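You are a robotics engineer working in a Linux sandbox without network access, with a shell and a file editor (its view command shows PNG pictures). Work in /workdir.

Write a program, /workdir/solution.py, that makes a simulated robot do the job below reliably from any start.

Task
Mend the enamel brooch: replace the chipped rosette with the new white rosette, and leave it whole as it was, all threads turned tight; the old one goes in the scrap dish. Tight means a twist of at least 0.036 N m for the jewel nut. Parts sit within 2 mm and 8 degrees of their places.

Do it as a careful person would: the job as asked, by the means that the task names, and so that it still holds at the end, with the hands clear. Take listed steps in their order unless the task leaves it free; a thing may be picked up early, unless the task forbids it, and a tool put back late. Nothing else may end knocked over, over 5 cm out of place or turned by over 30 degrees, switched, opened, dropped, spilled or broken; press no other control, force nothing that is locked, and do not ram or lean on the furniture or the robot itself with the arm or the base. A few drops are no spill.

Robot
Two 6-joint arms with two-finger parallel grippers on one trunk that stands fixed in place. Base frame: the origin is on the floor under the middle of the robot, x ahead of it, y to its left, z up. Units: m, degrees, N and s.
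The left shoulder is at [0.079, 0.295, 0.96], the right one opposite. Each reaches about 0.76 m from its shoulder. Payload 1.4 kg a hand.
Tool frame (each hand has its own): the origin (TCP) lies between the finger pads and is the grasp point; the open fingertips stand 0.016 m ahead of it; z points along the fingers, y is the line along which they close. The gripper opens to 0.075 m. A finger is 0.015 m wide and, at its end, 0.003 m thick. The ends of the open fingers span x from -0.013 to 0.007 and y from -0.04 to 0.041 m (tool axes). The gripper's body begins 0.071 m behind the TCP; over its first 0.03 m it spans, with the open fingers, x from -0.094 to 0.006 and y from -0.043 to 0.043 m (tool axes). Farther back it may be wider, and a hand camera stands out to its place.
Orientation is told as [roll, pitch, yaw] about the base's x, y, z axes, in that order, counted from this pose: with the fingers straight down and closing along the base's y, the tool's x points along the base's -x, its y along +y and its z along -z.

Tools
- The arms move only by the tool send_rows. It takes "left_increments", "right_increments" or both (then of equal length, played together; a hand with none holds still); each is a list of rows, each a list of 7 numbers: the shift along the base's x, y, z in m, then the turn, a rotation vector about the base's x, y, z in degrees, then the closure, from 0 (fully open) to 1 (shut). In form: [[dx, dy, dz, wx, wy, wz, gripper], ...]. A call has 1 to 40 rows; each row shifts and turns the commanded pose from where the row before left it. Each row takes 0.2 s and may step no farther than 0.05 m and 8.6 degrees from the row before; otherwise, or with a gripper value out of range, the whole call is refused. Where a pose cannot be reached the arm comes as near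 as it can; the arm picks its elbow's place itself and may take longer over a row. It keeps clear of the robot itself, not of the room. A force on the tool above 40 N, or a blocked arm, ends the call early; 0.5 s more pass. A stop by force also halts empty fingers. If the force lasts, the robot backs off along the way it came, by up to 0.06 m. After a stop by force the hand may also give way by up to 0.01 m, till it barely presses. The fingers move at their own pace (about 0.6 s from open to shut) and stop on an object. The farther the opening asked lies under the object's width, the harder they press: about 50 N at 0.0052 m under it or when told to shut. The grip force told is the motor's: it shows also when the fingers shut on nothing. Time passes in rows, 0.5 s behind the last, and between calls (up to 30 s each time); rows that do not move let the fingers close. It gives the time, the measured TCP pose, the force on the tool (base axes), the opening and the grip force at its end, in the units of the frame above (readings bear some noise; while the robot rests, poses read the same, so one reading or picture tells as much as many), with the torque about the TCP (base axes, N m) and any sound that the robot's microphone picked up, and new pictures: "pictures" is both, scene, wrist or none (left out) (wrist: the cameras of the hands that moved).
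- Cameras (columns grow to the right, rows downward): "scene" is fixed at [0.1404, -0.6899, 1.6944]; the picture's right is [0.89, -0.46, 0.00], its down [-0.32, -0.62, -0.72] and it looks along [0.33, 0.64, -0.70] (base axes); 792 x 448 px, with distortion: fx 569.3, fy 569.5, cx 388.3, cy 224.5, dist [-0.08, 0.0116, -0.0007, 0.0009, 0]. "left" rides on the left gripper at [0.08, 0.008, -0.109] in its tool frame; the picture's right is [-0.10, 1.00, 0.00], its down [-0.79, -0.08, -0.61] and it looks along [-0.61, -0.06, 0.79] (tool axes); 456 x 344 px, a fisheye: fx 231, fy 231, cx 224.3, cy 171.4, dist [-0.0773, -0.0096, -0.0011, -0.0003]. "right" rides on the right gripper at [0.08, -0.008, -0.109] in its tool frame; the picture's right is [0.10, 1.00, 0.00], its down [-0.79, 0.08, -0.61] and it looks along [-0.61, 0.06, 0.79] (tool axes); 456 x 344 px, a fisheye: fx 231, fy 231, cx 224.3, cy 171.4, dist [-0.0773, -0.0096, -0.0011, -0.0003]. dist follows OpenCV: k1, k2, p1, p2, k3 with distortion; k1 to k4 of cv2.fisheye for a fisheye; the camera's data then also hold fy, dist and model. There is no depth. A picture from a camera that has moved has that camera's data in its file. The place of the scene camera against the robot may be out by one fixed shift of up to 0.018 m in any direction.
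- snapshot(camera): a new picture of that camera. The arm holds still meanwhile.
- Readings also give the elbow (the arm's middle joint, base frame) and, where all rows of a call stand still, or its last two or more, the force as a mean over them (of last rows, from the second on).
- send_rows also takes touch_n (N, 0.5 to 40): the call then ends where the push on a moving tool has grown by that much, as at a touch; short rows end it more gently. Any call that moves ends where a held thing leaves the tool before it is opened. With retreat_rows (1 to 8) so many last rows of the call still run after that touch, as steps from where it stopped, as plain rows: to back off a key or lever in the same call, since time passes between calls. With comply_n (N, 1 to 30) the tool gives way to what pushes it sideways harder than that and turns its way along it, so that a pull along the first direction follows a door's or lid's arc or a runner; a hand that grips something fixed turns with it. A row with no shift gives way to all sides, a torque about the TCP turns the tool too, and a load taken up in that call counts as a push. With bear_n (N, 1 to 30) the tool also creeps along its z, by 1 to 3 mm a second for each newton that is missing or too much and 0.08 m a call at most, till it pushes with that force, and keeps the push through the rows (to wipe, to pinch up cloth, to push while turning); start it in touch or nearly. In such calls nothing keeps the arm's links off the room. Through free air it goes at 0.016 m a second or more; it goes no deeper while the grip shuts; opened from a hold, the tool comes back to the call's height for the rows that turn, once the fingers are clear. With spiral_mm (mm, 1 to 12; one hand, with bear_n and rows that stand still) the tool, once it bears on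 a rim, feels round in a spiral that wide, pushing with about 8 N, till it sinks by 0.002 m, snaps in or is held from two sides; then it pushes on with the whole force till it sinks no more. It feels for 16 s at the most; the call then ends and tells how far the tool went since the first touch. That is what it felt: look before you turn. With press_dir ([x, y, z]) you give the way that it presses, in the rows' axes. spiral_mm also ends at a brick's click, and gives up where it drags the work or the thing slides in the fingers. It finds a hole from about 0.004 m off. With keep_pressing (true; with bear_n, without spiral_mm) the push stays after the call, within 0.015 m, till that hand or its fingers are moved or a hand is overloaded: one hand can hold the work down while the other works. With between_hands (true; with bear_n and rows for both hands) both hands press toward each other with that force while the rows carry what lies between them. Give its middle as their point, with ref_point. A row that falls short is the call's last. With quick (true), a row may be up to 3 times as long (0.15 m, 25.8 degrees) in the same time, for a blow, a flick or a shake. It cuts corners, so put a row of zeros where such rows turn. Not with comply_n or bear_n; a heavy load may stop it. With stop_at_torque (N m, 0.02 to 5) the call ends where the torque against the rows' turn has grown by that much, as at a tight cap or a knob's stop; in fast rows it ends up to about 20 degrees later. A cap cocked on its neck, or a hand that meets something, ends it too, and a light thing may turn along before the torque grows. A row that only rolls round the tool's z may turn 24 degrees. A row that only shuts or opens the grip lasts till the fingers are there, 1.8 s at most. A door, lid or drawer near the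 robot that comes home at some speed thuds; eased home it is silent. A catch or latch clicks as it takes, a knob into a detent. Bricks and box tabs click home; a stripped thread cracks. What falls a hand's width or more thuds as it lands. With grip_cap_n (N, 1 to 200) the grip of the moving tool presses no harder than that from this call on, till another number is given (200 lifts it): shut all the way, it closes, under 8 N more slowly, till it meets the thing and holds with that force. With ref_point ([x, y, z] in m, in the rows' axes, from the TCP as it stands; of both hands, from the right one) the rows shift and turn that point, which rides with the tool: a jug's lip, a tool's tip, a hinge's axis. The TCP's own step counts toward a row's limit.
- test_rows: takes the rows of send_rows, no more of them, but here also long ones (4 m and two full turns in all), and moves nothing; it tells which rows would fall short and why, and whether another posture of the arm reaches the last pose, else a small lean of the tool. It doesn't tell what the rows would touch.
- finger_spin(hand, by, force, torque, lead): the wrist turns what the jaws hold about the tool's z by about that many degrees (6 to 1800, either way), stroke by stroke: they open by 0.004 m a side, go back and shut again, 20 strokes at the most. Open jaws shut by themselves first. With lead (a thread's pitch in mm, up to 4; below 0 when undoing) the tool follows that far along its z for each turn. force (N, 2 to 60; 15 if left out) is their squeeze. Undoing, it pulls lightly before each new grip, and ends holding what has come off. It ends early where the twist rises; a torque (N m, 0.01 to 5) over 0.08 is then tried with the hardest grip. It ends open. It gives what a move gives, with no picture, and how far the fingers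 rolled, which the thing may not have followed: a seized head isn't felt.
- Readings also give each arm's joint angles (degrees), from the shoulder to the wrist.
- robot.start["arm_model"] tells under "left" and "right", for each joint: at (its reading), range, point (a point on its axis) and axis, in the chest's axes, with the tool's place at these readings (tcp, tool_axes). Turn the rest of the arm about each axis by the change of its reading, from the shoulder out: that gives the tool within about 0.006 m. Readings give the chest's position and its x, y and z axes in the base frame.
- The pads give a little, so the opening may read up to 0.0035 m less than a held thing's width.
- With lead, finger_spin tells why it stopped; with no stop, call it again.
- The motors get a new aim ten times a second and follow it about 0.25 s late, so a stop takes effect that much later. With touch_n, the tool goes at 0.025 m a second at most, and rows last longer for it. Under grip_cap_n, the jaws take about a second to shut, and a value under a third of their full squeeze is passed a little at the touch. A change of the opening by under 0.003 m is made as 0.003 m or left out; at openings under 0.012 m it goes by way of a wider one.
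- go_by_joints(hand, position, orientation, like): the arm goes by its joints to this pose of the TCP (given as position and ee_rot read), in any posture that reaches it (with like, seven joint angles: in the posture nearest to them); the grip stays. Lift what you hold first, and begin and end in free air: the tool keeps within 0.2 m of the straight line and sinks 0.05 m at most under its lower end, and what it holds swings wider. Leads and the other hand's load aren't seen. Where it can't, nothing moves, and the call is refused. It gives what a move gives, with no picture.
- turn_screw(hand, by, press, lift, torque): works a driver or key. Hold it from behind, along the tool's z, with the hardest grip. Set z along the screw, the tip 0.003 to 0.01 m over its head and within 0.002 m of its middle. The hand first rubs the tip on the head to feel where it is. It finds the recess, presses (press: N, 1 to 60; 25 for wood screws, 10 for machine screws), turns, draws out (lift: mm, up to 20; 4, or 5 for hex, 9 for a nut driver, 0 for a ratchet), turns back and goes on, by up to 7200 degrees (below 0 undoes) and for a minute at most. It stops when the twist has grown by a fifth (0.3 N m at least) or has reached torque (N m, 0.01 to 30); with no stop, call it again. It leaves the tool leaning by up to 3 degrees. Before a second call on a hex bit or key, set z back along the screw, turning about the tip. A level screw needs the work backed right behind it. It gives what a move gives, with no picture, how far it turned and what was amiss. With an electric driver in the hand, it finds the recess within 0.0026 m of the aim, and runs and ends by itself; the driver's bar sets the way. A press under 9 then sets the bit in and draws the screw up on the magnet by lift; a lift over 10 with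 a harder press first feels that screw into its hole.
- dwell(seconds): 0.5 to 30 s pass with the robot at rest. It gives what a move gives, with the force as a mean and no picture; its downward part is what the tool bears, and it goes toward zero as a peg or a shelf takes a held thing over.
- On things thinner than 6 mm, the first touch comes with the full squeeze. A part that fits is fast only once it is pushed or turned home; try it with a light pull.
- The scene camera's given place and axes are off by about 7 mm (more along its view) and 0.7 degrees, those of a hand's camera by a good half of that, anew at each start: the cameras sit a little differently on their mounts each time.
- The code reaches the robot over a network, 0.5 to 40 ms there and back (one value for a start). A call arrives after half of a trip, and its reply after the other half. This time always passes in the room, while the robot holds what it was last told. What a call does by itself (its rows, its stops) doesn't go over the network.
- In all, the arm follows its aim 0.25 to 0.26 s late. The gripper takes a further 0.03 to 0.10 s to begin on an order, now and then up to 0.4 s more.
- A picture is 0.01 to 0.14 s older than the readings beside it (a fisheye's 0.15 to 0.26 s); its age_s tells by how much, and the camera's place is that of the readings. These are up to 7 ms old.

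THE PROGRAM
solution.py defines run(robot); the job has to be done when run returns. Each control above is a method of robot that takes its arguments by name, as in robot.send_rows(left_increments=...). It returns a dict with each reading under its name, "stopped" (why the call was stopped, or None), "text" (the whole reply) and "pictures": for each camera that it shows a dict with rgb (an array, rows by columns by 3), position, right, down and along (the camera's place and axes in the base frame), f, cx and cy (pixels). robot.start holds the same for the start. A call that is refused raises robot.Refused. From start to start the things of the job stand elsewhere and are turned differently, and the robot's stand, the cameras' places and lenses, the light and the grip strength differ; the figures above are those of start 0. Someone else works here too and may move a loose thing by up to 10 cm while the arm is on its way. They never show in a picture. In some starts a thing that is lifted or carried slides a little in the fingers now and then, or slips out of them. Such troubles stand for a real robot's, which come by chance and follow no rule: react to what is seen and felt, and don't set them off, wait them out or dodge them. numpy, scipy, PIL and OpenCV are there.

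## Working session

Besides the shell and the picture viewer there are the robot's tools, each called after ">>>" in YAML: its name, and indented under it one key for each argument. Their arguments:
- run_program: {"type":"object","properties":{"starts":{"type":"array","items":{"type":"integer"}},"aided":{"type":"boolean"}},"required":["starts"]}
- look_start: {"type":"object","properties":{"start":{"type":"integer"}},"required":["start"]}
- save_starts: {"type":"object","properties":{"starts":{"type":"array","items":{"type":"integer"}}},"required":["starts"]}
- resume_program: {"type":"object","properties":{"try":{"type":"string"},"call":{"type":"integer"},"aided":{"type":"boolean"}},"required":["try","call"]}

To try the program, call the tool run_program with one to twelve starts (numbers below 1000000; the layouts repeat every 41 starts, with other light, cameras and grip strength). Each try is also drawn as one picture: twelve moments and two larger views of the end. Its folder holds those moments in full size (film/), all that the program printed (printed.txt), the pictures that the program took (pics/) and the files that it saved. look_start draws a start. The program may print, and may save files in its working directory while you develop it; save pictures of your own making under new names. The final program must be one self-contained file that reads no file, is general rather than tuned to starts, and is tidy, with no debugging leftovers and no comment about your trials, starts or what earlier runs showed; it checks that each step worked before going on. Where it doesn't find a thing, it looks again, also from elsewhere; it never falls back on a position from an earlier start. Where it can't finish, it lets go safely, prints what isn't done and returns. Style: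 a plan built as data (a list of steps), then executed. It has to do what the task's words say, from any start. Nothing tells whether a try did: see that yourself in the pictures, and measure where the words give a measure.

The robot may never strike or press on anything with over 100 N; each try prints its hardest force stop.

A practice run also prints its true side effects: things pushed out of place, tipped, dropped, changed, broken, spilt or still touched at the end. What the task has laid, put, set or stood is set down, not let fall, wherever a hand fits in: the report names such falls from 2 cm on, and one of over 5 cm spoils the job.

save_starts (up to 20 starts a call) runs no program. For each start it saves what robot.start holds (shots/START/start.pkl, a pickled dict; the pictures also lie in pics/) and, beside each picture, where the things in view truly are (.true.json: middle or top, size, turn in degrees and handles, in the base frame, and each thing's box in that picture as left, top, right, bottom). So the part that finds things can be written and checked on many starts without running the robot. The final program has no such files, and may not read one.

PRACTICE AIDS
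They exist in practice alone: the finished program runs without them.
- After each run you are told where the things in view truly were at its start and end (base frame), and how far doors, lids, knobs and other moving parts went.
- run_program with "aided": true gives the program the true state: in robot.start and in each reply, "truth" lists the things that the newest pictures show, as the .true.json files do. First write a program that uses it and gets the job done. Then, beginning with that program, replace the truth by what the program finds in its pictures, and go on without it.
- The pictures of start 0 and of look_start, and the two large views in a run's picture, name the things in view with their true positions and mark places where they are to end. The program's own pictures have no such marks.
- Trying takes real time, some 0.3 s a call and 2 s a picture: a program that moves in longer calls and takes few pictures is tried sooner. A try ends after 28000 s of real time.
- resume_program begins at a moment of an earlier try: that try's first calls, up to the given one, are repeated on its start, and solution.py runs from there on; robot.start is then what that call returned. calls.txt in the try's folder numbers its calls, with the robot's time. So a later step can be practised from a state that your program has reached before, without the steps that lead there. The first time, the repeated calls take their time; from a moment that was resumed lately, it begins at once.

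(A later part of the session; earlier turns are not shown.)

```bash
cd /workdir && sed -n 520,971p src/f_job.py
```

```text
        self.grip(thing, goal, leans)
        if self.is_centred(thing.pose, .003):
            self.slide_to(TOP + .004)
        self.rise()

    def carrying(self, T):
        """The tool's pose at which the held thing is at T."""
        return T @ inv(self.in_hand)

    def along_post(self, z, yaw=None, aside=(0, 0)):
        """The tool's pose at which the held thing is level on the post's axis, at this height."""
        yaw = yaw_of(self.arm.tool @ self.in_hand) if yaw is None else yaw
        return self.carrying(shift(*(self.back.place[:2] + aside), z) @ turn("z", yaw))

    def press(self, target, across, tries=3):
        """Nudges the held thing toward a tool pose, as far as it goes."""
        self.arm.creep(target, across, .0006, point=self.in_hand[:3, 3], free=False, stride=.003, tries=tries)
        self.check_grip()
        self.arm.jostled()

    def push(self, target, across=.0007, tries=3):
        self.press(target, across, tries)
        self.look()

    def slide_to(self, z):
        """Slides the held thing along the post in short stretches, keeping it centred."""
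        for patience in np.linspace(.0007, .002, 8):
            now = self.held.place[2]
            if abs(z - now) < patience or now > z > TOP:
                break
            self.push(self.along_post(now + np.clip(z - now, -.008, .008)))
            log("slide", self.held.place * 1e3)

    def release(self):
        thing, self.held = self.held, None
        self.arm.set_opening(np.clip(self.arm.opening + .012, .036, OPENING))
        self.arm.jostled()
        return thing

    def set_down(self, T):
        """Lowers the held thing to the pose T until it stands, and lets go."""
        arm = self.arm
        self.travel(shift(z=.016) @ self.carrying(T))
        self.align(lambda: shift(z=.006) @ self.carrying(T), .002, .002)
        self.press(shift(z=-.0005) @ self.carrying(T), .002)
        self.held.stand(arm.tool @ self.in_hand, self.support(T[:3, 3]))
        self.held.lost = tilt_of(T) > 8
        self.release()
        self.rise()
        self.look()

    def lay_down(self):
        spot = self.free_spot()
        self.held.laid_at = spot[:2, 3]
        self.set_down(spot)

    def approach_post(self, yaw):
        """Brings the held thing high over the post, and makes sure that it still sits as it was taken."""
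        for height in (.02, .014):
            self.travel(self.along_post(TOP + height, yaw))
            self.look()
            if not self.unseen:
                break
        self.check_hold()

    def offer(self, yaw, aside, above, caught, depth):
        """Centres the held thing's hole `above` the post's end and pushes it down by up to `depth`.

        Should it dip as low as `caught` meanwhile, it is not raised again, as the brooch might come along.
        """
        self.align(lambda: self.along_post(TOP + above, yaw, aside), .0005, .001, floor=TOP + caught)
        log("over post", aside)
        self.check_hold()
        self.push(self.along_post(TOP - depth, yaw, aside), .0006, 2)
        log("pushed", self.held.place * 1e3)

    def meet_post(self, yaw):
        """Gets the held rosette onto the end of the post."""
        self.approach_post(yaw)
        for aside in SEEK:
            self.offer(yaw, aside, above=.002, caught=-.0018, depth=.004)
            if self.is_centred(self.held.pose) and self.held.place[2] < TOP - .0018:
                return
            self.arm.creep(self.along_post(TOP + .002, yaw), .001, .001, point=self.in_hand[:3, 3], free=False)
        raise Setback(f"the {self.held.name} does not go on the post")

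    def turn_rosette(self, thing, lead):
        """Turns a rosette on the post to `lead` degrees short of its place; those above it go along."""
        angle = self.awry(thing) + lead
        self.grip(thing, turn("z", angle) @ thing.pose, higher=.0012)       # clear of the petals below
        thing.on_post = True
        for _ in range(int(abs(angle) / 2) + 5):
            left = self.awry(thing) + lead
            if abs(left) < 1:
                break
            self.push(self.along_post(self.seat_of(thing), yaw_of(thing.pose) + np.clip(left, -2.5, 2.5)), .0008)
        self.leave_on_post()
        for upper in self.stack()[thing.level + 1:]:
            upper.pose = upper.pose @ turn("z", angle)

    def recover(self):
        """After a setback: empties the hand, lifts it clear, and finds the board and the top of the stack again."""
        self.arm.send([self.arm.command] * 3)
        with suppress(Setback):
            self.check_grip()
        thing = self.held
        if thing:
            thing.pose = self.arm.tool @ self.in_hand
            if thing is self.nut and self.is_centred(thing.pose, .005) and thing.place[2] < TOP + .016:
                caught = not self.comes_off()
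            else:
                caught = self.is_centred(thing.pose) and thing.place[2] < TOP - .001
            if caught:
                self.leave_on_post()
        else:
            self.arm.set_opening(min(self.arm.opening + .012 * (self.arm.closure == 1), OPENING))
        self.rise()
        self.find_board()
        if self.held:
            self.lay_down()
        elif self.stack():
            self.find(self.stack()[-1])

    def leave_on_post(self):
        thing = self.release()
        thing.stand(shift(*self.back.place) @ turn("z", yaw_of(thing.pose)), self.seat_of(thing))
        thing.on_post = True

    # -- the nut

    def stroke_range(self):
        """The lean and the two hand yaws between which the nut is turned."""
        middle, nut = self.arm.heading(self.back.place), shift(z=TOP)
        for ease, (lean, half) in product((EASY - 5, 25, 12), STROKES):
            if self.arm.ease([self.grip_at(nut, yaw, lean) for yaw in middle + np.linspace(-half, half, 5)]) > ease:
                return lean, middle - half, middle + half
        raise Trouble("the nut is out of the arm's reach")

    def grip_nut(self, yaw, lean, squeeze=SQUEEZE):
        """Swings the open fingers round the nut to this yaw and shuts them on it."""
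        def grip():
            return shift(z=.0016) @ self.grip_at(self.nut.pose, yaw, lean)

        arm = self.arm
        arm.set_opening(self.span(self.nut))
        if np.linalg.norm(arm.miss(grip())[:3]) < .006:
            arm.go(grip(), free=False)
        else:
            self.travel(shift(z=.02) @ grip())
            self.align(lambda: shift(z=.014) @ grip(), .002, .003)
        self.close_on(self.nut, grip, .0012, .001, squeeze)

    def turn_nut(self, angle, rise=0., **options):
        """Turns the gripped nut about the post. Tells whether a rising twist ended the turn."""
        arm, axis, before = self.arm, shift(*self.back.place), hand_yaw(self.arm.tool)
        target = shift(z=rise) @ axis @ turn("z", angle) @ inv(axis) @ arm.tool
        try:
            arm.go(target, free=False, point=apply(inv(arm.tool), self.nut.place), **options)
            resists = False
        except Stopped as stop:
            resists = "torque" in str(stop)
            if not resists:
                raise
        arm.jostled()
        gone = angle / 2 + wrap(hand_yaw(arm.tool) - before - angle / 2)
        self.screwed -= gone
        self.nut.pose[2, 3] = self.seat_of(self.nut)
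        log_turn(self, angle, gone)
        return resists

    def brooch_lift(self):
        """How far the brooch hangs over its seat: the height at which the pink rosette shows on the post's axis."""
        rosette, eye = self.things["pink rosette"], self.picture.camera[:3, 3]
        seat, spin = self.seat_of(rosette), turn("z", yaw_of(rosette.pose))
        views = [self.view(rosette, seat)]
        T, share = best_of(PINK.fit_any_turn(views, shift(z=seat + lift) @ spin, ANYWHERE) for lift in (0, .004, .008))
        sight = apply(T, PINK.face * UP) - eye
        lift = eye[2] - sight[2] * (eye[:2] @ sight[:2]) / (sight[:2] @ sight[:2]) - PINK.face - seat
        log("pull", self.arm.tip[2] * 1e3, lift * 1e3, share)
        return lift if share > .5 else .003

    def comes_off(self):
        """Lifts the held nut off the post bit by bit. If the brooch comes along, lowers it again and says no."""
        self.look()
        start, lift = self.arm.tool, self.brooch_lift()
        limit = np.clip(lift + .0012, .0019, .0029)
        for rise in (.0032, .0055, .008, .011):
            if lift < limit:
                self.push(shift(z=rise) @ start, .001)
                lift = self.brooch_lift()
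        if lift < limit:
            return True
        seated = shift(z=min(self.arm.tool[2, 3] - lift - start[2, 3], 0)) @ start
        for patience in np.linspace(.0007, .002, 6):
            if self.arm.miss(seated, self.in_hand[:3, 3])[2] < -patience:
                self.push(seated)
        return False

    def unscrew(self):
        """Turns the nut until it comes away in the fingers."""
        lean, low, high = self.stroke_range()
        stroke, middle = high - low, (high + low) / 2
        log("strokes", lean, low, high)
        while self.screwed > .6 * stroke:
            left = self.screwed - stroke / 2
            angle = left / np.ceil(left / stroke)
            self.grip_nut(middle - angle / 2, lean, HARD_SQUEEZE if self.screwed > THREAD - 90 else SQUEEZE)
            self.turn_nut(angle)
        for _ in range(12):
            inward = stroke / 3 * (self.screwed <= 0)       # a nut that was pressed back has to take anew
            self.grip_nut(low + inward, lean)
            self.hold(self.nut)
            if inward:
                self.turn_nut(-inward)
            self.turn_nut(stroke, .0005)
            if self.comes_off():
                self.screwed = 0.
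                return self.rise()
            self.leave_on_post()
        raise Trouble("the nut does not come off")

    def start_nut(self):
        """Takes the nut, sets it on the post and turns it until its thread holds."""
        lean, low, high = self.stroke_range()
        self.take(self.nut, leans=[lean])
        start = np.clip(0, low + 110, high)
        for aside in SEEK:
            yaw = yaw_of(self.nut.pose) + wrap(start - hand_yaw(self.arm.tool))
            self.screwed = 0.
            self.approach_post(yaw)
            self.offer(yaw, aside, above=.0035, caught=.0008, depth=LEAD_IN + .001)
            self.turn_nut(low - start, -.001)
            if not self.comes_off():
                return self.leave_on_post()
        raise Setback("the nut's thread does not take")

    def run_down(self):
        """Turns the nut on until, gripped anew, it resists at once with the twist that counts as tight."""
        lean, low, high = self.stroke_range()
        resisted = False
        while self.screwed < 2 * THREAD:
            before = self.screwed
            feel = {"stop_at_torque": TWIST} if before > THREAD - 600 else {}
            self.grip_nut(high, lean, SQUEEZE * (1.7 if before > THREAD + 300 else 1))
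            resists = self.turn_nut(low - high, .0003, **feel)
            log("tight?", resists, self.screwed)
            if resisted and resists and self.screwed - before < 45:
                self.screwed = THREAD
                return self.arm.set_opening(self.span(self.nut))
            resisted = resists
        raise Trouble("the nut does not get tight")

    def loosen(self):
        lean, low, high = self.stroke_range()
        self.grip_nut((low + high) / 2 - 40, lean, HARD_SQUEEZE)
        self.turn_nut(80)
        self.arm.set_opening(self.span(self.nut))

    # -- the steps

    def choose_arm(self):
        """Finds the board, in the first pictures or from further places, and parks the arm that is farther off."""
        left, right = arms = [Arm(self.robot, side) for side in ("left", "right")]
        for seer, other, y in ((right, left, None), (left, right, None), (right, left, -.05), (right, left, -.3),
                               (left, right, .05), (left, right, .3)):
            if y is None:
                picture = seer.finger_pictures[0]
                picture.hide_hand(seer.mount, 8)
            else:
                other.park()
                seer.hover(.36, y)
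                picture = seer.snapshot()
            if seer.find_board(picture):
                board = inv(seer.base)
                arm, idle = sorted(arms, key=lambda a: np.linalg.norm(a.pivots[0] - board[:3, 3]))
                idle.park()
                arm.start_tracking(inv(board))
                self.arm = arm
                return
        raise Trouble("the brooch board is not to be seen")

    def survey(self):
        """Measures the camera's place on the hand, the brooch as it is, and the loose things."""
        arm = self.arm
        self.withdraw()
        arm.calibrate()
        self.find_board()
        self.back.pose = shift(z=SEAT)
        for name in ("chipped rosette", "pink rosette", "yellow rosette", "jewel nut"):
            self.things[name].stand(np.eye(4), self.seat_of(self.things[name]))
            self.things[name].on_post = True
        for opening, height in ((.03, .09), (.05, SAFE)):
            arm.set_opening(opening)
            self.travel(self.over_brooch(height))
            arm.calibrate()
        self.measure_stack()
        for thing in self.stack():
            thing.angle = yaw_of(thing.pose) - yaw_of(self.back.pose)
        new, old = self.things["new rosette"], self.things["chipped rosette"]
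        self.find(new)
        new.angle = yaw_of(new.alike(old.pose)) - yaw_of(self.back.pose)
        self.find_dish()

    def lift_off(self, thing):
        if thing is self.nut:
            self.unscrew()
        else:
            if thing.on_post:
                self.measure_stack(5)
            self.take(thing)

    def lay_aside(self, name):
        thing = self.things[name]
        if not thing.on_post:
            self.find_flat(thing)
        if thing.on_post:
            self.lift_off(thing)
            self.lay_down()
            self.find_flat(thing)
        if thing.on_post:
            raise Setback(f"the {name} is still on the post")

    def scrap(self, name):
        thing = self.things[name]
        if not thing.on_post:
            self.find(thing)
        if not self.in_dish(thing):
            if thing.askew:
                self.find_flat(thing)
            self.find_dish()
            self.lift_off(thing)
            for _ in range(3):
                was = self.dish.place
                self.travel(shift(z=SAFE) @ self.carrying(self.dish_spot()))
                self.look()
                self.find_dish()
                if np.linalg.norm(self.dish.place - was) < .012:
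                    break
            self.set_down(self.dish_spot())
        self.find(thing)
        self.find_dish()
        if not self.in_dish(thing):
            raise Setback(f"the {name} is not in the dish")

    def in_dish(self, thing):
        return (np.abs(apply(inv(self.dish.pose), thing.place)[:2]) < DISH.half - .02).all()

    def thread_on(self, name):
        """Lays a rosette on the post, a little short of its place, as the nut will drag it along."""
        thing = self.things[name]
        self.find_flat(thing)
        if not thing.on_post:
            yaw = yaw_of(thing.pose) + self.awry(thing) + 4 + thing.level
            self.take(thing, shift(z=self.seat_of(thing)) @ turn("z", yaw))
            self.meet_post(yaw)
            self.slide_to(self.seat_of(thing))
            self.leave_on_post()
            self.rise()
            self.look()
        thing.on_post = self.follow_up(thing) and self.is_centred(thing.pose)
        log("laid", thing.on_post, (thing.place - self.back.place) * 1e3, self.awry(thing))
        if not thing.on_post:
            thing.lost = True
            raise Setback(f"the {name} does not sit on the post")

    def screw_on(self, name):
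        self.find_flat(self.nut)
        if not self.nut.on_post:
            self.start_nut()
            self.measure_stack(10)

    def tighten(self, name):
        """Turns the nut tight. Where that drags rosettes round, eases it off again and turns them back."""
        self.screw_on(name)
        rosettes = self.stack()[:-1]
        for _ in range(5):
            self.run_down()
            self.measure_stack()
            log("awry", np.array([self.awry(thing) for thing in rosettes]))
            if all(abs(self.awry(thing)) < AWRY for thing in rosettes):
                return
            self.loosen()
            self.measure_stack()
            log("awry loose", np.array([self.awry(thing) for thing in rosettes]))
            for thing in rosettes:
                if abs(self.awry(thing) + 1.5) > 2.5:
                    self.turn_rosette(thing, 1.5)
                    self.measure_stack()
                    log("awry turned", np.array([self.awry(thing) for thing in rosettes]))
        self.run_down()

    def inspect(self):
        self.measure_stack()
        self.withdraw()
        for thing in self.stack():
            if not self.is_centred(thing.pose) or thing is not self.nut and abs(self.awry(thing)) > 1.6 * AWRY:
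                raise Setback(f"the {thing.name} is not in its place")

    # -- running the steps

    def carry_out(self, action, *arguments):
        """Does one step, starting it afresh after each setback."""
        for attempt in range(ATTEMPTS):
            try:
                if attempt and self.arm:
                    self.recover()
                return action(self, *arguments)
            except Setback as setback:
                reason = str(setback)
                print(f"Setback: {reason}")
        raise Trouble(reason)

    def give_up(self):
        """Sets down what is held, by feel if it cannot be done by sight, and lifts the hand clear."""
        with suppress(Trouble, self.robot.Refused):
            self.recover()
        if self.held:
            with suppress(Trouble, self.robot.Refused):
                self.arm.go(shift(z=-self.arm.tip[2]) @ self.arm.tool, .004, free=False, touch_n=8)
        with suppress(Trouble, self.robot.Refused):
            self.release()
            self.rise()


ATTEMPTS = 6
PLAN = [
    ("find the board", Mender.choose_arm),
    ("measure the brooch and find the new rosette and the dish", Mender.survey),
    ("unscrew the jewel nut and lay it aside", Mender.lay_aside, "jewel nut"),
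    ("lay the yellow rosette aside", Mender.lay_aside, "yellow rosette"),
    ("lay the pink rosette aside", Mender.lay_aside, "pink rosette"),
    ("put the chipped rosette in the scrap dish", Mender.scrap, "chipped rosette"),
    ("put the new rosette on the post", Mender.thread_on, "new rosette"),
    ("put the pink rosette on the post", Mender.thread_on, "pink rosette"),
    ("put the yellow rosette on the post", Mender.thread_on, "yellow rosette"),
    ("start the jewel nut on its thread", Mender.screw_on, "jewel nut"),
    ("turn the jewel nut tight", Mender.tighten, "jewel nut"),
    ("check the brooch and take the hand clear", Mender.inspect),
]


def run(robot):
    mender = Mender(robot)
    for index, (_, *step) in enumerate(PLAN):
        try:
            mender.carry_out(*step)
        except (Trouble, robot.Refused) as trouble:
            if mender.arm:
                mender.give_up()
            print(f"Stopped, as {trouble}. Not done: " + "; ".join(title for title, *_ in PLAN[index:]) + ".")
            return
    print("The brooch is mended.")
```

```bash
cd /workdir && cat src/d_arm.py src/z_dev.py
```

```text
# ---------------------------------------------------------------- one arm

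JOINTS = [0, 1, 3, 4, 5, 6]                             # the third of the seven readings is no joint
FRICTION = np.array([.47, 1.6, .95, .85, .85, .85])     # how far a joint trails its command
PULSE = np.array([.78, 2.6, 1.3, 1.35, 1.35, 1.2])      # the short push that just moves a joint
SCATTER = np.array([.07, .16, .25, .14, .06, .07])      # how far such a push may miss
BACKLASH = np.array([.15, .06, .06, .06, .08, .06])     # play between a motor and its link
STRAIGHT_ELBOW = 13.7                                   # the elbow's reading when the arm is stretched out
EASY = 45.                                              # the ease from which the arm keeps steady
TIP = np.array([0., 0., .016])                          # between the fingertips, in the tool's frame
OPENING = .075


def grip_pose(point, yaw, lean=0.):
    """The tool's pose with its fingertips about `point`, leaning toward the camera's side."""
    return shift(*point) @ turn("z", yaw) @ turn("y", -lean) @ pose(FINGERS_DOWN) @ shift(*-TIP)


def hand_yaw(tool):
    return yaw_of(tool @ pose(FINGERS_DOWN))


class Arm:
    """Moves one arm by its joints against their friction, and tracks where it truly is on the board."""

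    def __init__(self, robot, side):
        self.robot, self.side = robot, side
        start, model = robot.start, robot.start["arm_model"][side]
        chest = pose(np.array(start["chest axes"]).T, start["chest position"])
        self.zero, self.limits = np.array(model["at"])[JOINTS], np.array(model["range"], float)[JOINTS]
        self.limits += np.array([[5, -5], [5, -5], [16, -5], [3, -3], [4, -4], [4, -4]])
        self.pivots = apply(chest, np.array(model["point"])[JOINTS])
        self.axes = unit(np.array(model["axis"])[JOINTS] @ chest[:3, :3].T)
        self.home = chest @ pose(Rotation.from_matrix(np.array(model["tool_axes"]).T).as_matrix(), model["tcp"])
        self.q = self.read_joints(start)
        self.reading, self.command, self.closure = start, self.q.copy(), 0.
        self.unsent = np.zeros(6)                       # what is left over, as rows count in four decimals
        self.pulse, self.friction = PULSE, FRICTION     # both are learnt as the arm moves
        self.bias = np.zeros(6)                         # command less angle at which a joint is at rest
        self.base = np.eye(4)                           # the robot's base in the board's frame
        self.offset, self.play = np.zeros((2, 6))       # true joint angle less its reading
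        self.doubt = None                               # covariance of base, offset and play
        data = start["pictures"][side]
        axes = Rotation.from_matrix(np.array([data["right"], data["down"], data["along"]]).T)
        self.nominal_mount = inv(self.forward(self.q)) @ pose(axes.as_matrix(), data["position"])
        self.mount = self.nominal_mount
        self.finger_pictures = [Picture(data, self.opening)]

    # -- kinematics

    def chain(self, q):
        """The tool's pose at these joint angles, and each joint's twist."""
        T, twists = np.eye(4), []
        for axis, pivot, angle in zip(self.axes, self.pivots, np.radians(q - self.zero)):
            a, p = T[:3, :3] @ axis, apply(T, pivot)
            twists.append([p[1] * a[2] - p[2] * a[1], p[2] * a[0] - p[0] * a[2], p[0] * a[1] - p[1] * a[0], *a])
            R = cv2.Rodrigues(axis * angle)[0]
            T = T @ pose(R, pivot - R @ pivot)
        return T @ self.home, np.array(twists).T

    def forward(self, q):
        return self.chain(q)[0]

    def rates(self, q, point):
        """Motion of a point of the tool (metres) and the tool's turn (radians), per degree of each joint."""
        T, twists = self.chain(q)
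        linear = twists[:3] + np.cross(twists[3:].T, apply(T, point)).T
        return T, np.radians(np.vstack([linear, twists[3:]]))

    def read_joints(self, reading):
        """The joint angles, made finer with the help of the tool's pose."""
        q = np.array(reading[self.side + "_joint angles"])[JOINTS]
        T, J = self.rates(q, np.zeros(3))
        R = Rotation.from_euler("xyz", reading[self.side + "_ee_rot"], degrees=True).as_matrix() @ FINGERS_DOWN
        miss = np.r_[reading[self.side + "_position"] - T[:3, 3], rotvec(R @ T[:3, :3].T)]
        w = np.repeat([1e4, 1e3], 3)
        A = np.vstack([J * w[:, None], np.eye(6) / .06])
        return q + np.linalg.lstsq(A, np.r_[miss * w, np.zeros(6)], rcond=None)[0]

    def solve(self, target, near=None):
        """Joint readings at which the tool truly has this pose on the board, or None."""
        target = inv(self.base) @ target
        q = (self.q if near is None else near) + self.offset
        q[2] = max(q[2], STRAIGHT_ELBOW + 15)
        for _ in range(25):
            T, J = self.rates(q, np.zeros(3))
            miss = np.r_[target[:3, 3] - T[:3, 3], rotvec(target @ inv(T))]
            if np.abs(miss).max() < 1e-5:
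                q = q - self.offset
                q[5] = wrap(q[5])
                return q if self.margin(q) >= 0 else None
            step = np.linalg.solve(J.T @ J + 1e-10 * np.eye(6), J.T @ miss)
            step *= min(1, 30 / np.abs(step).max())
            q = q + step * min(1, .6 * (q[2] - STRAIGHT_ELBOW) / max(-step[2], 1e-6))
        return None

    def heading(self, point):
        """The direction in which the arm stretches out to a point of the board."""
        x, y, _ = point - apply(self.base, self.pivots[0])
        return np.degrees(np.arctan2(y, x))

    def ease(self, targets):
        """How many degrees the joints keep from their limits at these poses; negative if one is out of reach."""
        q, least = self.q, np.inf
        for target in targets:
            q = self.solve(target, q)
            if q is None:
                return -1.
            least = min(least, q[2] - self.limits[2, 0], 5 * self.margin(q))
        return least

    def margin(self, q):
        return min((q - self.limits[:, 0]).min(), (self.limits[:, 1] - q).min())

    @property
    def tool(self):
        """The tool's true pose on the board."""
        return self.base @ self.forward(self.q + self.offset + self.play)

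    @property
    def tip(self):
        return apply(self.tool, TIP)

    @property
    def opening(self):
        return self.reading[self.side + "_gripper_width"]

    # -- readings and pictures

    def note(self, reading):
        """Takes in a reply of the robot: the play follows the motors, and doubt grows with the way gone."""
        q = self.read_joints(reading)
        moved, self.q, self.reading = q - self.q, q, reading
        moved = moved * (np.abs(moved) > .05)
        self.play = np.clip(self.play - moved, np.minimum(self.play, -BACKLASH), np.maximum(self.play, BACKLASH))
        if self.doubt is not None:
            kept = np.exp(-np.abs(moved) / .5)
            self.play = np.where(kept < .3, np.clip(self.play, -BACKLASH, BACKLASH), self.play)
            keep = np.r_[np.ones(12), kept]
            growth = np.r_[np.zeros(6), .002 * np.abs(moved), .15 ** 2 * (1 - kept ** 2) + .02 ** 2]
            self.doubt = self.doubt * np.outer(keep, keep) + np.diag(growth)

    def jostled(self):
        """Allows for the loose board having been shifted by the hand."""
        self.doubt = self.doubt + np.diag(np.r_[.001, .001, 0, 0, 0, .008, np.zeros(12)] ** 2)

    def snapshot(self):
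        picture = Picture(self.robot.snapshot(camera=self.side)["pictures"][self.side], self.opening)
        picture.hide_hand(self.mount, 4)
        return picture

    def camera_rates(self):
        """The camera's twist on the board per unit of base, offset and play."""
        twists = self.chain(self.q + self.offset + self.play)[1]
        turns = self.base[:3, :3] @ twists[3:]
        joints = np.radians(np.vstack([self.base[:3, :3] @ twists[:3] + np.cross(self.base[:3, 3], turns.T).T, turns]))
        return np.hstack([np.eye(6), joints, joints])

    def register(self, picture):
        """Finds the board in a picture and corrects the arm's model by it. Tells whether that worked."""
        guess, J = self.tool @ self.mount, self.camera_rates()
        spread = J @ self.doubt @ J.T + np.diag([1e-4 ** 2] * 3 + [5e-4 ** 2] * 3)
        sure = np.sqrt(np.trace(spread[3:, 3:])) < .02
        best = None
        for start in (0, .012, .03) if sure else (.03, .012):
            camera = pull_to_mat(picture, guess, start) if start else guess
            result = track_board(picture, camera, guess, spread * (4 if start else 1))
            best = result if best is None or result[2] > best[2] else best
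            if best[2] > .72:
                break
        camera, information, picture.share = best
        picture.camera = guess
        if picture.share < .55:
            return False
        prior = np.linalg.inv(self.doubt)
        gain = self.doubt @ J.T @ np.linalg.inv(spread)
        picture.jump = untwist(inv(guess @ inv(self.mount)) @ camera @ inv(self.mount))
        for _ in range(3):
            x = gain @ untwist(camera @ inv(self.tool @ self.mount))
            self.base = twist(x[:6]) @ self.base
            self.offset, self.play = self.offset + x[6:12], self.play + x[12:]
        self.doubt = np.linalg.inv(prior + J.T @ information @ J)
        picture.camera = self.tool @ self.mount
        picture.doubt = J @ self.doubt @ J.T
        return True

    def find_board(self, picture):
        """Looks for the board anywhere in the picture."""
        best = (0, None)
        for board in board_guesses(picture, self.forward(self.q) @ self.mount):
            self.start_tracking(inv(board))
            self.register(picture)
            best = max(best, (picture.share, board), key=lambda b: b[0])
            if picture.share > .8:
                return True
        self.start_tracking(inv(best[1]))
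        return self.register(picture) and picture.share > .65

    def relocate(self, picture):
        """Finds the board near where it was or, failing that, anywhere; the arm's own errors stay known."""
        known = self.base, self.offset, self.play, self.doubt
        self.doubt = self.doubt + np.diag(np.r_[.02, .02, 0, 0, 0, .1, np.zeros(12)] ** 2)
        if self.register(picture) and picture.share > .65 or self.find_board(picture):
            return True
        self.base, self.offset, self.play, self.doubt = known
        return False

    def calibrate(self):
        """Measures the camera's place on the hand again, with one more picture of the fingers."""
        self.finger_pictures.append(self.snapshot())
        self.mount, u = calibrate_mount(self.finger_pictures, self.nominal_mount)
        self.doubt = self.doubt + np.diag(np.r_[np.zeros(6), [.3] * 6, np.zeros(6)] ** 2)
        log("mount", (self.mount - self.nominal_mount)[:3, 3] * 1e3, u * 1e3)

    def start_tracking(self, base):
        self.base, self.offset, self.play = base, np.zeros(6), np.zeros(6)
        self.doubt = np.diag(np.r_[.03, .03, .03, .006, .006, .1, [2.] * 6, [.15] * 6] ** 2)

    # -- moving

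    def send(self, commands, **options):
        """Runs through these joint commands, one row each (more where a row would be too long)."""
        rows, last = [], self.forward(self.command)
        for q in commands:
            T = self.forward(q)
            step = np.r_[T[:3, 3] - last[:3, 3], np.degrees(rotvec(T @ inv(last)))]
            parts = int(max(np.linalg.norm(step[:3]) / .048, np.linalg.norm(step[3:]) / 8.4)) + 1
            for _ in range(parts):
                row = np.round(step / parts + self.unsent, 4)
                self.unsent = self.unsent + step / parts - row
                rows.append([*map(float, row), self.closure])
            last = T
        for i in range(0, len(rows), 40):
            reply = self.robot.send_rows(**{self.side + "_increments": rows[i:i + 40]}, **options)
            self.note(reply)
            if reply["stopped"] or "out of reach" in reply["text"]:
                self.rest()
                raise Stopped(reply["stopped"] or "a move fell short")
        self.command = np.array(commands[-1], float)

    def rest(self):
        """Makes the present pose the commanded one, which is not known exactly after a stop."""
        self.command, self.unsent = self.q.copy(), np.zeros(6)
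        now = [list(self.reading[f"{self.side}_{name}"]) for name in ("position", "ee_rot", "joint angles")]
        with suppress(self.robot.Refused):
            self.note(self.robot.go_by_joints(hand=self.side, position=now[0], orientation=now[1], like=now[2]))

    def follow(self, path, free=True, **options):
        """Moves through these joint angles, a row each, leading every joint by its friction."""
        path, start = np.array(path), self.q
        steps = np.diff(np.vstack([start, path]), axis=0)
        commands = list(path + self.bias + np.clip(steps / .08, -1, 1) * self.friction)
        self.send(commands + [commands[-1], path[-1] + self.bias], **options)
        if free:
            lag = path[-1] - self.q
            way = np.sign(steps[-1]) * (np.abs(steps[-2:]).min(0) > .08) * (np.abs(path[-1] - start) > 1.5)
            short = .15 * np.clip(lag * way, -1, 1)
            self.friction = np.clip(self.friction + short, .6 * FRICTION, 1.5 * FRICTION)
            self.bias = np.clip(self.bias + .4 * short * way, -.4, .4)

    def line(self, target, speed=.02, point=TIP):
        """Joint angles that take a point of the tool straight to where the target pose has it, or None."""
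        start = self.base @ self.forward(self.q + self.offset)
        a, b = apply(start, point), apply(target, point)
        ahead = self.heading((a + b) / 2)
        spin = wrap(hand_yaw(target) - ahead) - wrap(hand_yaw(start) - ahead)
        rest = rotvec(inv(turn("z", spin) @ start) @ target)
        count = int(1.25 * max(np.linalg.norm(b - a) / speed, (abs(spin) + np.degrees(np.linalg.norm(rest))) / 6.5)) + 2
        path, q = [], self.q
        for t in np.arange(1, count + 1) / count:
            t -= .1 * np.sin(2 * np.pi * t)
            R = (turn("z", t * spin) @ start @ twist(np.r_[0, 0, 0, t * rest]))[:3, :3]
            q = self.solve(pose(R, a + t * (b - a) - R @ point), q)
            if q is None:
                return None
            path.append(q)
        return path

    def go(self, target, speed=.02, free=True, point=TIP, **options):
        path = self.line(target, speed, point)
        if path is None:
            end = self.solve(target)
            if end is None:
                raise Setback("the place is out of the arm's reach")
            path = np.linspace(self.q, end, int(np.abs(end - self.q).max() / 5) + 4)[1:]
        self.follow(path, free, **options)

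    def nudge(self, change, free=True, harder=0.):
        """Turns joints by small angles with one short push each. Tells which of them stuck."""
        way, start = np.sign(change), self.q
        self.send([start + self.bias + way * (self.pulse + harder) + 1.25 * change, start + self.bias + change])
        moved = self.q - start
        stuck = (way != 0) & (np.abs(moved) < np.maximum(.04, .25 * np.abs(change)))
        if free:
            short = .25 * np.clip((change - moved) * way, -.5, .35) + .03 * stuck
            self.pulse = np.clip(self.pulse + short, .6 * PULSE, 1.7 * PULSE)
            self.bias = np.clip(self.bias + .4 * short * way, -.4, .4)
        return stuck

    def miss(self, target, point=TIP):
        """Shift of a point of the tool, and turn of the tool, that are still needed."""
        tool = self.tool
        return np.r_[apply(target, point) - apply(tool, point), np.degrees(rotvec(target @ inv(tool)))]

    def is_near(self, target, across, height, angle=1.5, point=TIP):
        miss = np.abs(self.miss(target, point))
        return np.hypot(*miss[:2]) < across and miss[2] < height and miss[3:].max() < angle

    def creep(self, target, across, height, point=TIP, free=True, stride=.004, tries=6, floor=-1.):
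        """Nudges the tool to the target, a short stride up or down at a time, until blocked or under `floor`."""
        tolerance = np.array([across, across, height, 1, 1, 1])
        harder, stalls = np.zeros(6), 0
        for _ in range(tries + int(abs(self.miss(target, point)[2]) / stride * 1.5)):
            if self.is_near(target, across, height, 1, point) or apply(self.tool, point)[2] < floor:
                break
            miss = self.miss(target, point)
            miss[2] = np.clip(miss[2], -stride * (np.hypot(*miss[:2]) < across + .0015), stride)
            J = self.rates(self.q + self.offset, point)[1]
            J = np.vstack([self.base[:3, :3] @ J[:3], np.degrees(self.base[:3, :3] @ J[3:])])
            change = fewest_joints(J / tolerance[:, None], miss / tolerance)
            change *= np.abs(change) > .02
            if not change.any():
                break
            change *= min(1, 2 / np.abs(change).max())
            slack = np.clip(self.play + np.sign(change) * BACKLASH, -2 * BACKLASH, 2 * BACKLASH)
            before = self.tip[2]
            stuck = self.nudge(change + slack * (slack * change > 0), free, harder)
            if not free:
                harder = np.minimum((harder + .15 * PULSE) * stuck, .4 * PULSE)
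                stalls = (stalls + 1) * (miss[2] < -height and self.tip[2] - before > .3 * miss[2])
                if stalls == 3:
                    break

    def set_opening(self, width):
        self.closure = float(np.clip(1 - width / OPENING, 0, 1))
        if abs(width - self.opening) > .002:
            self.send([self.command] * 2)

    def shut(self, squeeze):
        self.closure = 1.
        self.send([self.command] * 4, grip_cap_n=squeeze)

    def hover(self, x, y):
        """Moves the hand at its present height to a place in the robot's own frame."""
        self.start_tracking(np.eye(4))
        self.go(grip_pose([x, y, self.tip[2]], 0, 12))

    def park(self):
        """Moves the hand out of the other arm's way."""
        self.hover(.27, 1.05 * self.pivots[0, 1])


def fewest_joints(J, miss):
    """Joint changes that cancel most of the miss; each joint used costs its own scatter."""
    best = (np.inf, None)
    for code in range(1, 64):
        used = (code >> np.arange(6)) & 1 > 0
        A = J[:, used]
        x = np.linalg.solve(A.T @ A + .3 * np.eye(A.shape[1]), A.T @ miss)
        left = np.abs(A @ x - miss)
        cost = (left ** 2 + 20 * np.maximum(left - .7, 0) ** 2).sum()
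        cost += (A ** 2).sum(0) @ (SCATTER[used] ** 2 + (.15 * x) ** 2)
        if cost < best[0]:
            change = np.zeros(6)
            change[used] = x
            best = (cost, change)
    return best[1]




# ---- development only
import pickle as _pickle, time as _time, traceback as _tb, os as _os, copy as _copy
import builtins as _b
_DEV = [None]
def print(*a, **k):
    if _DEV[0]: _b.print(*a, file=_DEV[0], **k); _DEV[0].flush()
    if not _DEV[0] or str(a[0]).startswith(('Setback', 'Stopped', 'The brooch', 'real')): _b.print(*a, **k)
class Logged:
    def __init__(s, robot):
        s._r = robot; s.Refused = robot.Refused; s.old = []
        if globals().get('RESUME'):
            s.old = _pickle.load(open('/workdir/runs/%s/log.pkl' % RESUME[0], 'rb'))[:RESUME[1] + 1]
        s.start = s.old[0][2] if s.old else robot.start
        s.log = [('start', None, s.start)]; s.last = s.start
    def __getattr__(s, name):
        def f(**k):
            if len(s.log) < len(s.old):
                n, kk, o = s.old[len(s.log)]
                assert n == name, ('replay differs', len(s.log), n, name)
                if kk != k: print('REPLAY ARGS DIFFER', len(s.log))
                s.log.append((n, kk, o)); s.last = o
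                if len(s.log) == len(s.old): print('---- live from here')
                if isinstance(o, str): raise s.Refused(o)
                return o
            try: o = getattr(s._r, name)(**k)
            except s.Refused as e:
                s.log.append((name, k, str(e))); print('REFUSED', e); raise
            if o.get('stopped'): print(len(s.log), 'STOPPED', o['stopped'])
            for l in o['text'].split('\n'):
                if l and not l.startswith(('left', 'right', 'chest', 'time', 'picture')) and name != 'snapshot': print('   TEXT', len(s.log), l[:200])
            s.log.append((name, k, o)); s.last = o
            return o
        return f
NOTES = []; STATES = {}
class Until(Exception): pass
def until(n):
    if len(ROBOT.log) - 1 >= n: raise Until
def mark(*a, **k): NOTES.append((len(ROBOT.log) - 1, a, k))
def tr(*names):
    o = [o for _, _, o in ROBOT.log if isinstance(o, dict) and o.get('truth')]
    if not o: return ''
    b = np.array([t for t in ROBOT.start['truth'] if t['name'] == 'brooch board'][0]['centre']) - [0, 0, .007]
    return ' | '.join('%s %s y%d t%s' % (t['name'].split()[-1 if t['name'].startswith(('brooch', 'scrap')) else 0], np.round((t['centre'] - b) * 1e3).astype(int), t.get('yaw'), t.get('tilt'))
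                      for n in names for t in o[-1]['truth'] if t['name'].startswith(n) and 'centre' in t)
def log(*a):
    if 'ROBOT' in globals(): print(len(ROBOT.log) - 1, *[np.round(x, 2) if isinstance(x, (float, tuple)) else x for x in a], '\n      ' + tr(*WATCH) if a[0] in ('=====', 'pushed', 'slide', 'pull', 'over post', 'laid', 'RECOVER', 'tight?', 'awry', 'awry loose', 'awry turned') and tr(*WATCH) else '')
WATCH = ('jewel', 'yellow', 'pink', 'chipped', 'new', 'brooch back', 'brooch board', 'scrap')
def log_look(m, ok):
    a, p = m.arm, m.picture
    mark('look', camera=p.camera, mount=a.mount, tag='', things={k: None if t.pose is None else t.pose.copy() for k, t in m.things.items()}, held=m.held and m.held.name)
    log('look', ok, '%.2f' % p.share, 'tip', a.tip * 1e3, 'tilt %.1f yaw %.1f open %.1f' % (180 - tilt_of(a.tool), hand_yaw(a.tool), a.opening * 1e3), 'jump', p.jump[:3] * 1e3 if ok else '')
def log_fit(m, t, T, share):
    if T is not None: log('     fit', t.name, T[:3, 3] * 1e3, 'yaw %.1f tilt %.1f share %.3f' % (yaw_of(T), tilt_of(T), share), *(('in hand', (apply(inv(m.arm.tool), T[:3, 3]) - TIP) * 1e3) if t is m.held else ()))
def log_align(m, T, point): log('     miss', m.arm.miss(T, point) * [1e3, 1e3, 1e3, 1, 1, 1])
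def log_turn(m, angle, gone):
    a = m.arm; r = a.reading; s = a.side
    log('TURN %.1f gone %.1f screwed %.0f' % (angle, gone, m.screwed), 'tip', a.tip * 1e3, 'F', np.array(r[s + '_ft_force']), 'T', np.array(r[s + '_wrist_torque']), 'open %.1f grip %.1f' % (a.opening * 1e3, r[s + '_grip_force']), 'cmd-q', a.command - a.bias - a.q, r['stopped'])
def _dump(m):
    plain = lambda o, skip: {k: _copy.deepcopy(v) for k, v in o.__dict__.items() if k not in skip}
    return dict(m=plain(m, ('robot', 'arm', 'things', 'back', 'nut', 'dish', 'held', 'picture')), held=m.held and m.held.name,
                arm=plain(m.arm, ('robot', 'finger_pictures')), things={k: plain(t, ('shape',)) for k, t in m.things.items()},
                picture=m.picture and plain(m.picture, ()))
def _load(m, s):
    m.__dict__.update(s['m']); m.held = s['held'] and m.things[s['held']]
    m.arm = Arm(m.robot, s['arm']['side']); m.arm.__dict__.update(s['arm'])
    for k, t in s['things'].items(): m.things[k].__dict__.update(t)
    if s['picture']: m.picture = Picture.__new__(Picture); m.picture.__dict__.update(s['picture'])
_carry, _recover, _count = Mender.carry_out, Mender.recover, [0]
def _carry_out(m, action, *a):
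    i = _count[0]; _count[0] += 1
    if globals().get('JUMP'):
        S = _pickle.load(open('/workdir/runs/%s/states.pkl' % JUMP[0], 'rb'))[JUMP[1]]
        if i < S['index']: return
        if i == S['index']:
            ROBOT.log = _pickle.load(open('/workdir/runs/%s/log.pkl' % JUMP[0], 'rb'))[:JUMP[1] + 1]; ROBOT.start = ROBOT.log[0][2]; _load(m, S)
            if globals().get('EXPERIMENT'): EXPERIMENT(m); raise Until
    if m.arm: STATES[len(ROBOT.log) - 1] = dict(_dump(m), index=i)
    log('=====', action.__name__, *a)
    if globals().get('LAST') is not None and i > LAST: raise Until
    return _carry(m, action, *a)
def _rec(m):
    log('RECOVER'); _recover(m)
Mender.carry_out, Mender.recover = _carry_out, _rec
_run = run
def run(robot):
    global ROBOT
    _DEV[0] = open('dev.txt', 'w'); ROBOT = Logged(robot); t = _time.time()
    np.set_printoptions(precision=2, suppress=True, linewidth=200)
    try: _run(ROBOT)
    except Until: pass
    finally:
        _pickle.dump(ROBOT.log, open('log.pkl', 'wb')); _pickle.dump(NOTES, open('notes.pkl', 'wb')); _pickle.dump(STATES, open('states.pkl', 'wb'))
        print('real', round(_time.time() - t), 'cpu', round(_time.process_time()), 'calls', len(ROBOT.log))
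```

```bash
cd /workdir && cat src/e_parts.py && cat t33.py && grep -n "=====\|take \|Setback" runs/042_start341/dev.txt | head -60
```

```text
# ---------------------------------------------------------------- what the things look like

GREY, WOOD = (.33, .33, .33), (.41, .34, .25)       # shares of red, green and blue
CELL = .002
GRID = np.stack(np.meshgrid(np.arange(-.2, .14, CELL), np.arange(-.35, .35, CELL), indexing="ij"), -1)


def top_view(picture, image, z, covered):
    """An image as seen from above on the plane at height z, and which of its cells truly show."""
    pixels = picture.project(picture.camera, np.dstack([GRID, np.full(GRID.shape[:2], z)]))
    return picture.sample(image, pixels, cv2.INTER_LINEAR), picture.shows(pixels, covered).astype(np.float32)


def mean_over(region, top, seen):
    """The mean of what shows in this region round each cell, and the share of the region that shows."""
    region = region.astype(np.float32) / region.sum()
    total, share = (cv2.filter2D(a, -1, region, borderType=cv2.BORDER_CONSTANT) for a in (top * seen, seen))
    return total / np.maximum(share, .05), share


def patch(half):
    return np.stack(np.meshgrid(*[np.arange(-int(half / CELL), int(half / CELL) + 1) * CELL] * 2, indexing="ij"), -1)


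def best_of(fits):
    """The pose with the highest score, with that score."""
    return max(fits, key=lambda found: found[1], default=(None, 0.))


class Shape:
    """A thing with an outline. Its frame has the origin under its middle."""

    radius = height = face = 0.         # `face` is the height of its coloured surface
    period = 360.                       # the turn after which it looks the same
    sway = 1.                           # how far a fit may tilt it from a guess
    mix = (1, 0, -1)                    # a colour mix that rises across its outline
    tint, least_tint = mix, 0           # a colour mix in which it stands out from other things
    colour = GREY

    def edges(self, eye):
        """Points of the outline, the direction in which the colour mix rises, and the edge's direction."""
        raise NotImplementedError

    def corners(self):
        rim = 1.05 * self.radius * ring(np.arange(10) * np.pi / 5)
        return np.vstack([rim, rim + self.height * UP])

    def misfit(self, picture, covered, T, swell, reach):
        """For the outline's points that show: their motion per twist of the pose, their miss and their contrast."""
        camera = inv(T) @ picture.camera
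        points, rising, along = self.edges(camera[:3, 3])
        uv, n = picture.edge_normals(camera, points, rising, along)
        seen = picture.shows(uv, covered)
        image = picture.rgb @ np.array(self.mix, np.float32)
        r, rise = peaks(*picture.slopes(image, uv + swell * n, n, reach))
        return np.c_[-picture.jacobian(camera, points, n), np.ones(len(r))], r, rise, seen

    def fit(self, views, guess, sigma, reach=4):
        """Refines a pose on the outline in some pictures, each given with its covered pixels.

        Returns the pose and the share of the edge points that agree with it.
        """
        T, swell = guess, 0.
        prior = np.diag(1 / np.r_[sigma[:3], np.radians(sigma[3:]), .4] ** 2) * .5 ** 2
        for reach, scale in ((reach, reach / 2), (3, 1), (2, .6), (2, .4), (1.5, .3)):
            A, r, rise, seen = map(np.concatenate, zip(*[self.misfit(*view, T, swell, reach) for view in views]))
            if seen.sum() < 8:
                return guess, 0.
            good = seen & (rise > 10)
            weights = good * rise ** 2 / (rise ** 2 + 20 ** 2)
            x, _ = robust_step(A, r, weights, scale, prior, np.r_[untwist(inv(guess) @ T), swell])
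            T, swell = T @ twist(x[:6]), swell + x[6]
        agree = good & (np.abs(r - A @ x) < .8) & (abs(swell) < 1.2)
        return T, agree.sum() / max(seen.sum(), .4 * len(seen))

    def fit_any_turn(self, views, guess, sigma):
        turns = np.array([0, .25, -.25, .5]) * self.period if self.period < 360 else [0]
        return best_of(self.fit(views, guess @ turn("z", angle), sigma, 5) for angle in turns)

    def fit_freely(self, views, guess, reach=4):
        return self.fit(views, guess, np.array([.006, .006, .008, self.sway, self.sway, 12]), reach)

    def has_colour(self, picture, T):
        """Whether what shows inside the outline is more like this thing than like wood or the mat."""
        points = self.edges(apply(inv(T), picture.camera[:3, 3]))[0]
        points[:, :2] *= 1 - .0025 / self.radius
        pixels = picture.project(picture.camera, apply(T, points))
        rgb = picture.sample(picture.rgb, pixels[None])[0][picture.shows(pixels)].sum(0)
        own, wood, grey = np.linalg.norm(rgb / (rgb.sum() + 1) - np.array([self.colour, WOOD, GREY]), axis=1)
        return own < wood and own < grey + .04

    def likely_places(self, picture, covered):
        """Rays from the camera to the spots on and off the mat that have most nearly this thing's colour and size."""
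        top, seen = top_view(picture, picture.rgb @ np.array(self.tint, np.float32), self.face + .004, covered)
        r = np.linalg.norm(patch(self.radius + .012), axis=-1)
        inside, share = mean_over(r < .9 * self.radius, top, seen)
        score = (inside - mean_over((r > self.radius + .002) & (r < self.radius + .011), top, seen)[0]) * (share > .6)
        on_mat = (np.abs(GRID) < MAT).all(-1)
        for region in [on_mat] * 4 + [~on_mat] * 3:
            best = np.unravel_index(np.argmax(score * region), score.shape)
            if score[best] > self.least_tint:
                yield np.r_[GRID[best], self.face + .004] - picture.camera[:3, 3]
            score[np.linalg.norm(GRID - GRID[best], axis=-1) < self.radius + .004] = 0

    def likely_poses(self, picture, covered, ray):
        """Tilted poses near a ray from the camera that are worth a fit."""
        return []


class Rosette(Shape):
    height, face, least_tint, sway = .0056, .0037, 15, 12.

    def __init__(self, radius, petals, mix, tint, colour):
        self.radius, self.petals, self.period = radius, petals, 360 / petals
        self.mix, self.tint, self.colour = mix, tint, colour
        self.middle = radius / (1 + np.sin(np.pi / petals))     # of the round end of a petal

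    def edges(self, eye):
        petal, angle = np.meshgrid(np.arange(self.petals) * 2 * np.pi / self.petals, np.linspace(-1.35, 1.35, 9))
        u = ring((petal + angle).ravel())
        points = self.middle * ring(petal.ravel()) + (self.radius - self.middle - .0006) * u + self.face * UP
        return points, -u, np.cross(UP, u)

    def likely_poses(self, picture, covered, ray, count=8, tries=12000):
        """Of many poses at any tilt near the ray, those whose outline stands out best."""
        random, eye = np.random.default_rng(0).uniform, picture.camera[:3, 3]
        tilts = np.radians(70) * random(0, 1, (tries, 1)) ** .7 * ring(random(0, 2 * np.pi, tries))
        R = (Rotation.from_rotvec(tilts) * Rotation.from_rotvec(random(0, 2 * np.pi, (tries, 1)) * UP)).as_matrix()
        z = self.radius * np.sin(np.linalg.norm(tilts, axis=1)) + .04 * random(0, 1, tries) ** 3
        places = eye + ray * ((z + self.face - eye[2]) / ray[2])[:, None] - self.face * R[:, :, 2]
        places[:, :2] += random(-.25, .25, (tries, 2)) * self.radius
        image = cv2.GaussianBlur(picture.rgb @ np.array(self.mix, np.float32), (0, 0), 1)
        points, inward, _ = (a[::2] for a in self.edges(eye))
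        inner, outer = (picture.project(picture.camera, (points + s * inward) @ R.transpose(0, 2, 1) + places[:, None])
                        for s in (.0018, -.0018))
        rise = np.tanh((picture.sample(image, inner) - picture.sample(image, outer)) / 30)
        score = np.where(picture.shows(outer, covered), rise, .3).sum(1)
        return [pose(R[k], places[k]) for k in np.argsort(-score)[:count]]


class Nut(Shape):
    """The nut, told by its red jewel."""

    radius, height, face = .007, .0125, .009
    mix, tint, least_tint, colour = (1, -1.8, .6), (1, -1.3, 0), 35, (.58, .21, .21)
    circles = np.array([[.0059, .0077], [.0034, .0125]])        # radius and height

    def edges(self, eye):
        u = ring(np.arange(28) * np.pi / 14)
        rings = self.circles[:, :1, None] * u + self.circles[:, 1:, None] * UP
        shadow = eye + (rings - eye) * eye[2] / (eye[2] - rings[..., 2:])
        return rings[np.argmax((shadow * u).sum(-1), 0), np.arange(len(u))], -u, np.cross(UP, u)


class Back(Shape):
    """The brooch's back, told by its two leaves. Its origin is where the first rosette lies."""

    mix = (-.6, 1, -.4)
    leaf = np.array([[-.0155, .005], [-.0252, .0063], [-.0343, .0147], [-.0393, .0276], [-.0257, .0267],
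                     [-.0142, .0208], [-.0105, .0125]])

    def edges(self, eye):
        t = np.linspace(.15, .85, 5)[:, None, None]
        a, b = self.leaf[:-1], self.leaf[1:]
        points = np.c_[(a + t * (b - a)).reshape(-1, 2), np.full(5 * len(a), -.001)]
        along = np.c_[np.tile(unit(b - a), (5, 1)), np.zeros(5 * len(a))]
        return [np.vstack([v, v * [1, -1, 1]]) for v in (points, np.cross(along, UP), along)]

    def corners(self):
        half = np.c_[np.vstack([self.leaf, [[.006, .016], [.016, .006]]]), np.zeros(len(self.leaf) + 2)]
        return np.vstack([half, half * [1, -1, 1]])


class Dish(Shape):
    half, height, floor = np.array([.05, .055]), .018, .004

    def corners(self):
        return np.array([[x * self.half[0], y * self.half[1], z]
                         for x in (-1, 1) for y in (-1, 1) for z in (0, self.height)])

    def find(self, picture, covered):
        """The likeliest pose of the shiny dish, whose rim is busy and whose floor is plain, and its score."""
        grey = np.log(cv2.GaussianBlur(picture.rgb[..., 1], (0, 0), .6) + 20)
        top, seen = top_view(picture, grey, .009, grow(picture.warmth() > .2, 2) & ~covered)
        seen, bare = (cv2.erode(a, np.ones((3, 3))) for a in (seen, top_view(picture, grey, .009, covered)[1]))
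        slope = [cv2.Sobel(top, cv2.CV_32F, *d) / 8 * bare for d in ((0, 1), (1, 0))]
        busy = np.minimum(np.hypot(*slope), .08)
        best = (0, None)
        for yaw in range(-90, 90, 6):
            axes = turn("z", yaw)[:2, :2]
            u = patch(.08) @ axes
            floor, share = mean_over((np.abs(u) < self.half - .018).all(-1), busy, seen)
            score = (share > .4) * 1.
            for k in (0, 1):
                across = np.minimum(np.abs(slope[0] * axes[0, k] + slope[1] * axes[1, k]), .08).astype(np.float32)
                for s in (1, -1):
                    side = (np.abs(s * u[..., k] - self.half[k] + .003) < .0045) & (np.abs(u[..., 1 - k]) < .043)
                    rim, share = mean_over(side, across, seen)
                    score *= np.where(share > .3, np.maximum(rim - floor, 0), .006) ** .25
            cell = np.unravel_index(np.argmax(score), score.shape)
            best = max(best, (score[cell], shift(*GRID[cell]) @ turn("z", yaw)), key=lambda b: b[0])
        return best[1], best[0]


WHITE = Rosette(.029, 8, (0, .2, .8), (0, .2, .8), (.35, .335, .315))
PINK = Rosette(.0219, 6, (.5, -1, .5), (.3, -1, .7), (.49, .21, .3))
YELLOW = Rosette(.0148, 6, (0, 1, -1), (-.3, 1, -.9), (.49, .4, .11))
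NUT, BACK, DISH = Nut(), Back(), Dish()
from t26 import *
lib.log_fit=lambda *a:None
def setup(run,i,L,N,m):
    k=[k for n,a,k in N if a[0]=='look' and n==i]
    side=m.arm.side; o=L[i][2]
    k=k[0]
    class A: pass
    a=A(); a.mount=k['mount']; a.tool=k['camera']@inv(k['mount']); a.side=side; m.arm=a
    P=m.picture=Picture(o['pictures'][side],[x for _,_,x in L[:i+1] if isinstance(x,dict) and side+'_gripper_width' in x][-1][side+'_gripper_width']); P.hide_hand(k['mount'],4); P.camera=k['camera']
    for n,T in k['things'].items(): m.things[n].pose=T
    m.held=None
    P.covered=m.cover(); P.balance(MAT_POINTS); return P
if __name__=='__main__':
    run='040_start256'; m,L,N=load(run); t=m.things['chipped rosette']
    for i in (428,430,432,434,436,440,442,446):
        P=setup(run,i,L,N,m); eye=P.camera[:3,3]
        T,s=WHITE.fit_any_turn([m.view(t,.004)],shift(.007,-.141,.004),ANYWHERE)
        rays=list(WHITE.likely_places(P,m.cover(but=[t,m.dish])))
        print(i,T[:3,3]*1e3,round(yaw_of(T)),round(s,2),WHITE.has_colour(P,T),[((eye+r)[:2]*1e3).round() for r in rays])
1:0 ===== choose_arm 
3:1 ===== survey 
31:23 ===== lay_aside jewel nut 
230:225 ===== lay_aside yellow rosette 
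238:227 take yellow rosette -84.62 0 
297:291 ===== lay_aside pink rosette 
304:293 take pink rosette 44.25 18 
351:352 ===== scrap chipped rosette 
361:356 take chipped rosette 33.71 14 
435:426 ===== thread_on new rosette 
438:426 take new rosette 33.94 18 
518:501 ===== thread_on pink rosette 
521:501 take pink rosette 43.63 18 
584:553 ===== thread_on yellow rosette 
587:553 take yellow rosette -84.58 0 
656:Setback: the hand does not get to its place
673:653 take yellow rosette -83.5 0 
732:Setback: the hand does not get to its place
737:Setback: stopped in row 12 (right hand): the held thing left the tool; the commanded pose is now the measured one
747:744 take yellow rosette 34.12 18 
828:818 ===== screw_on jewel nut 
831:818 take jewel nut 15.0 26 
901:886 ===== tighten jewel nut 
1134:1082 take new rosette 18.81 14 
1173:1115 take yellow rosette 35.37 18 
1260:1181 ===== inspect 
```

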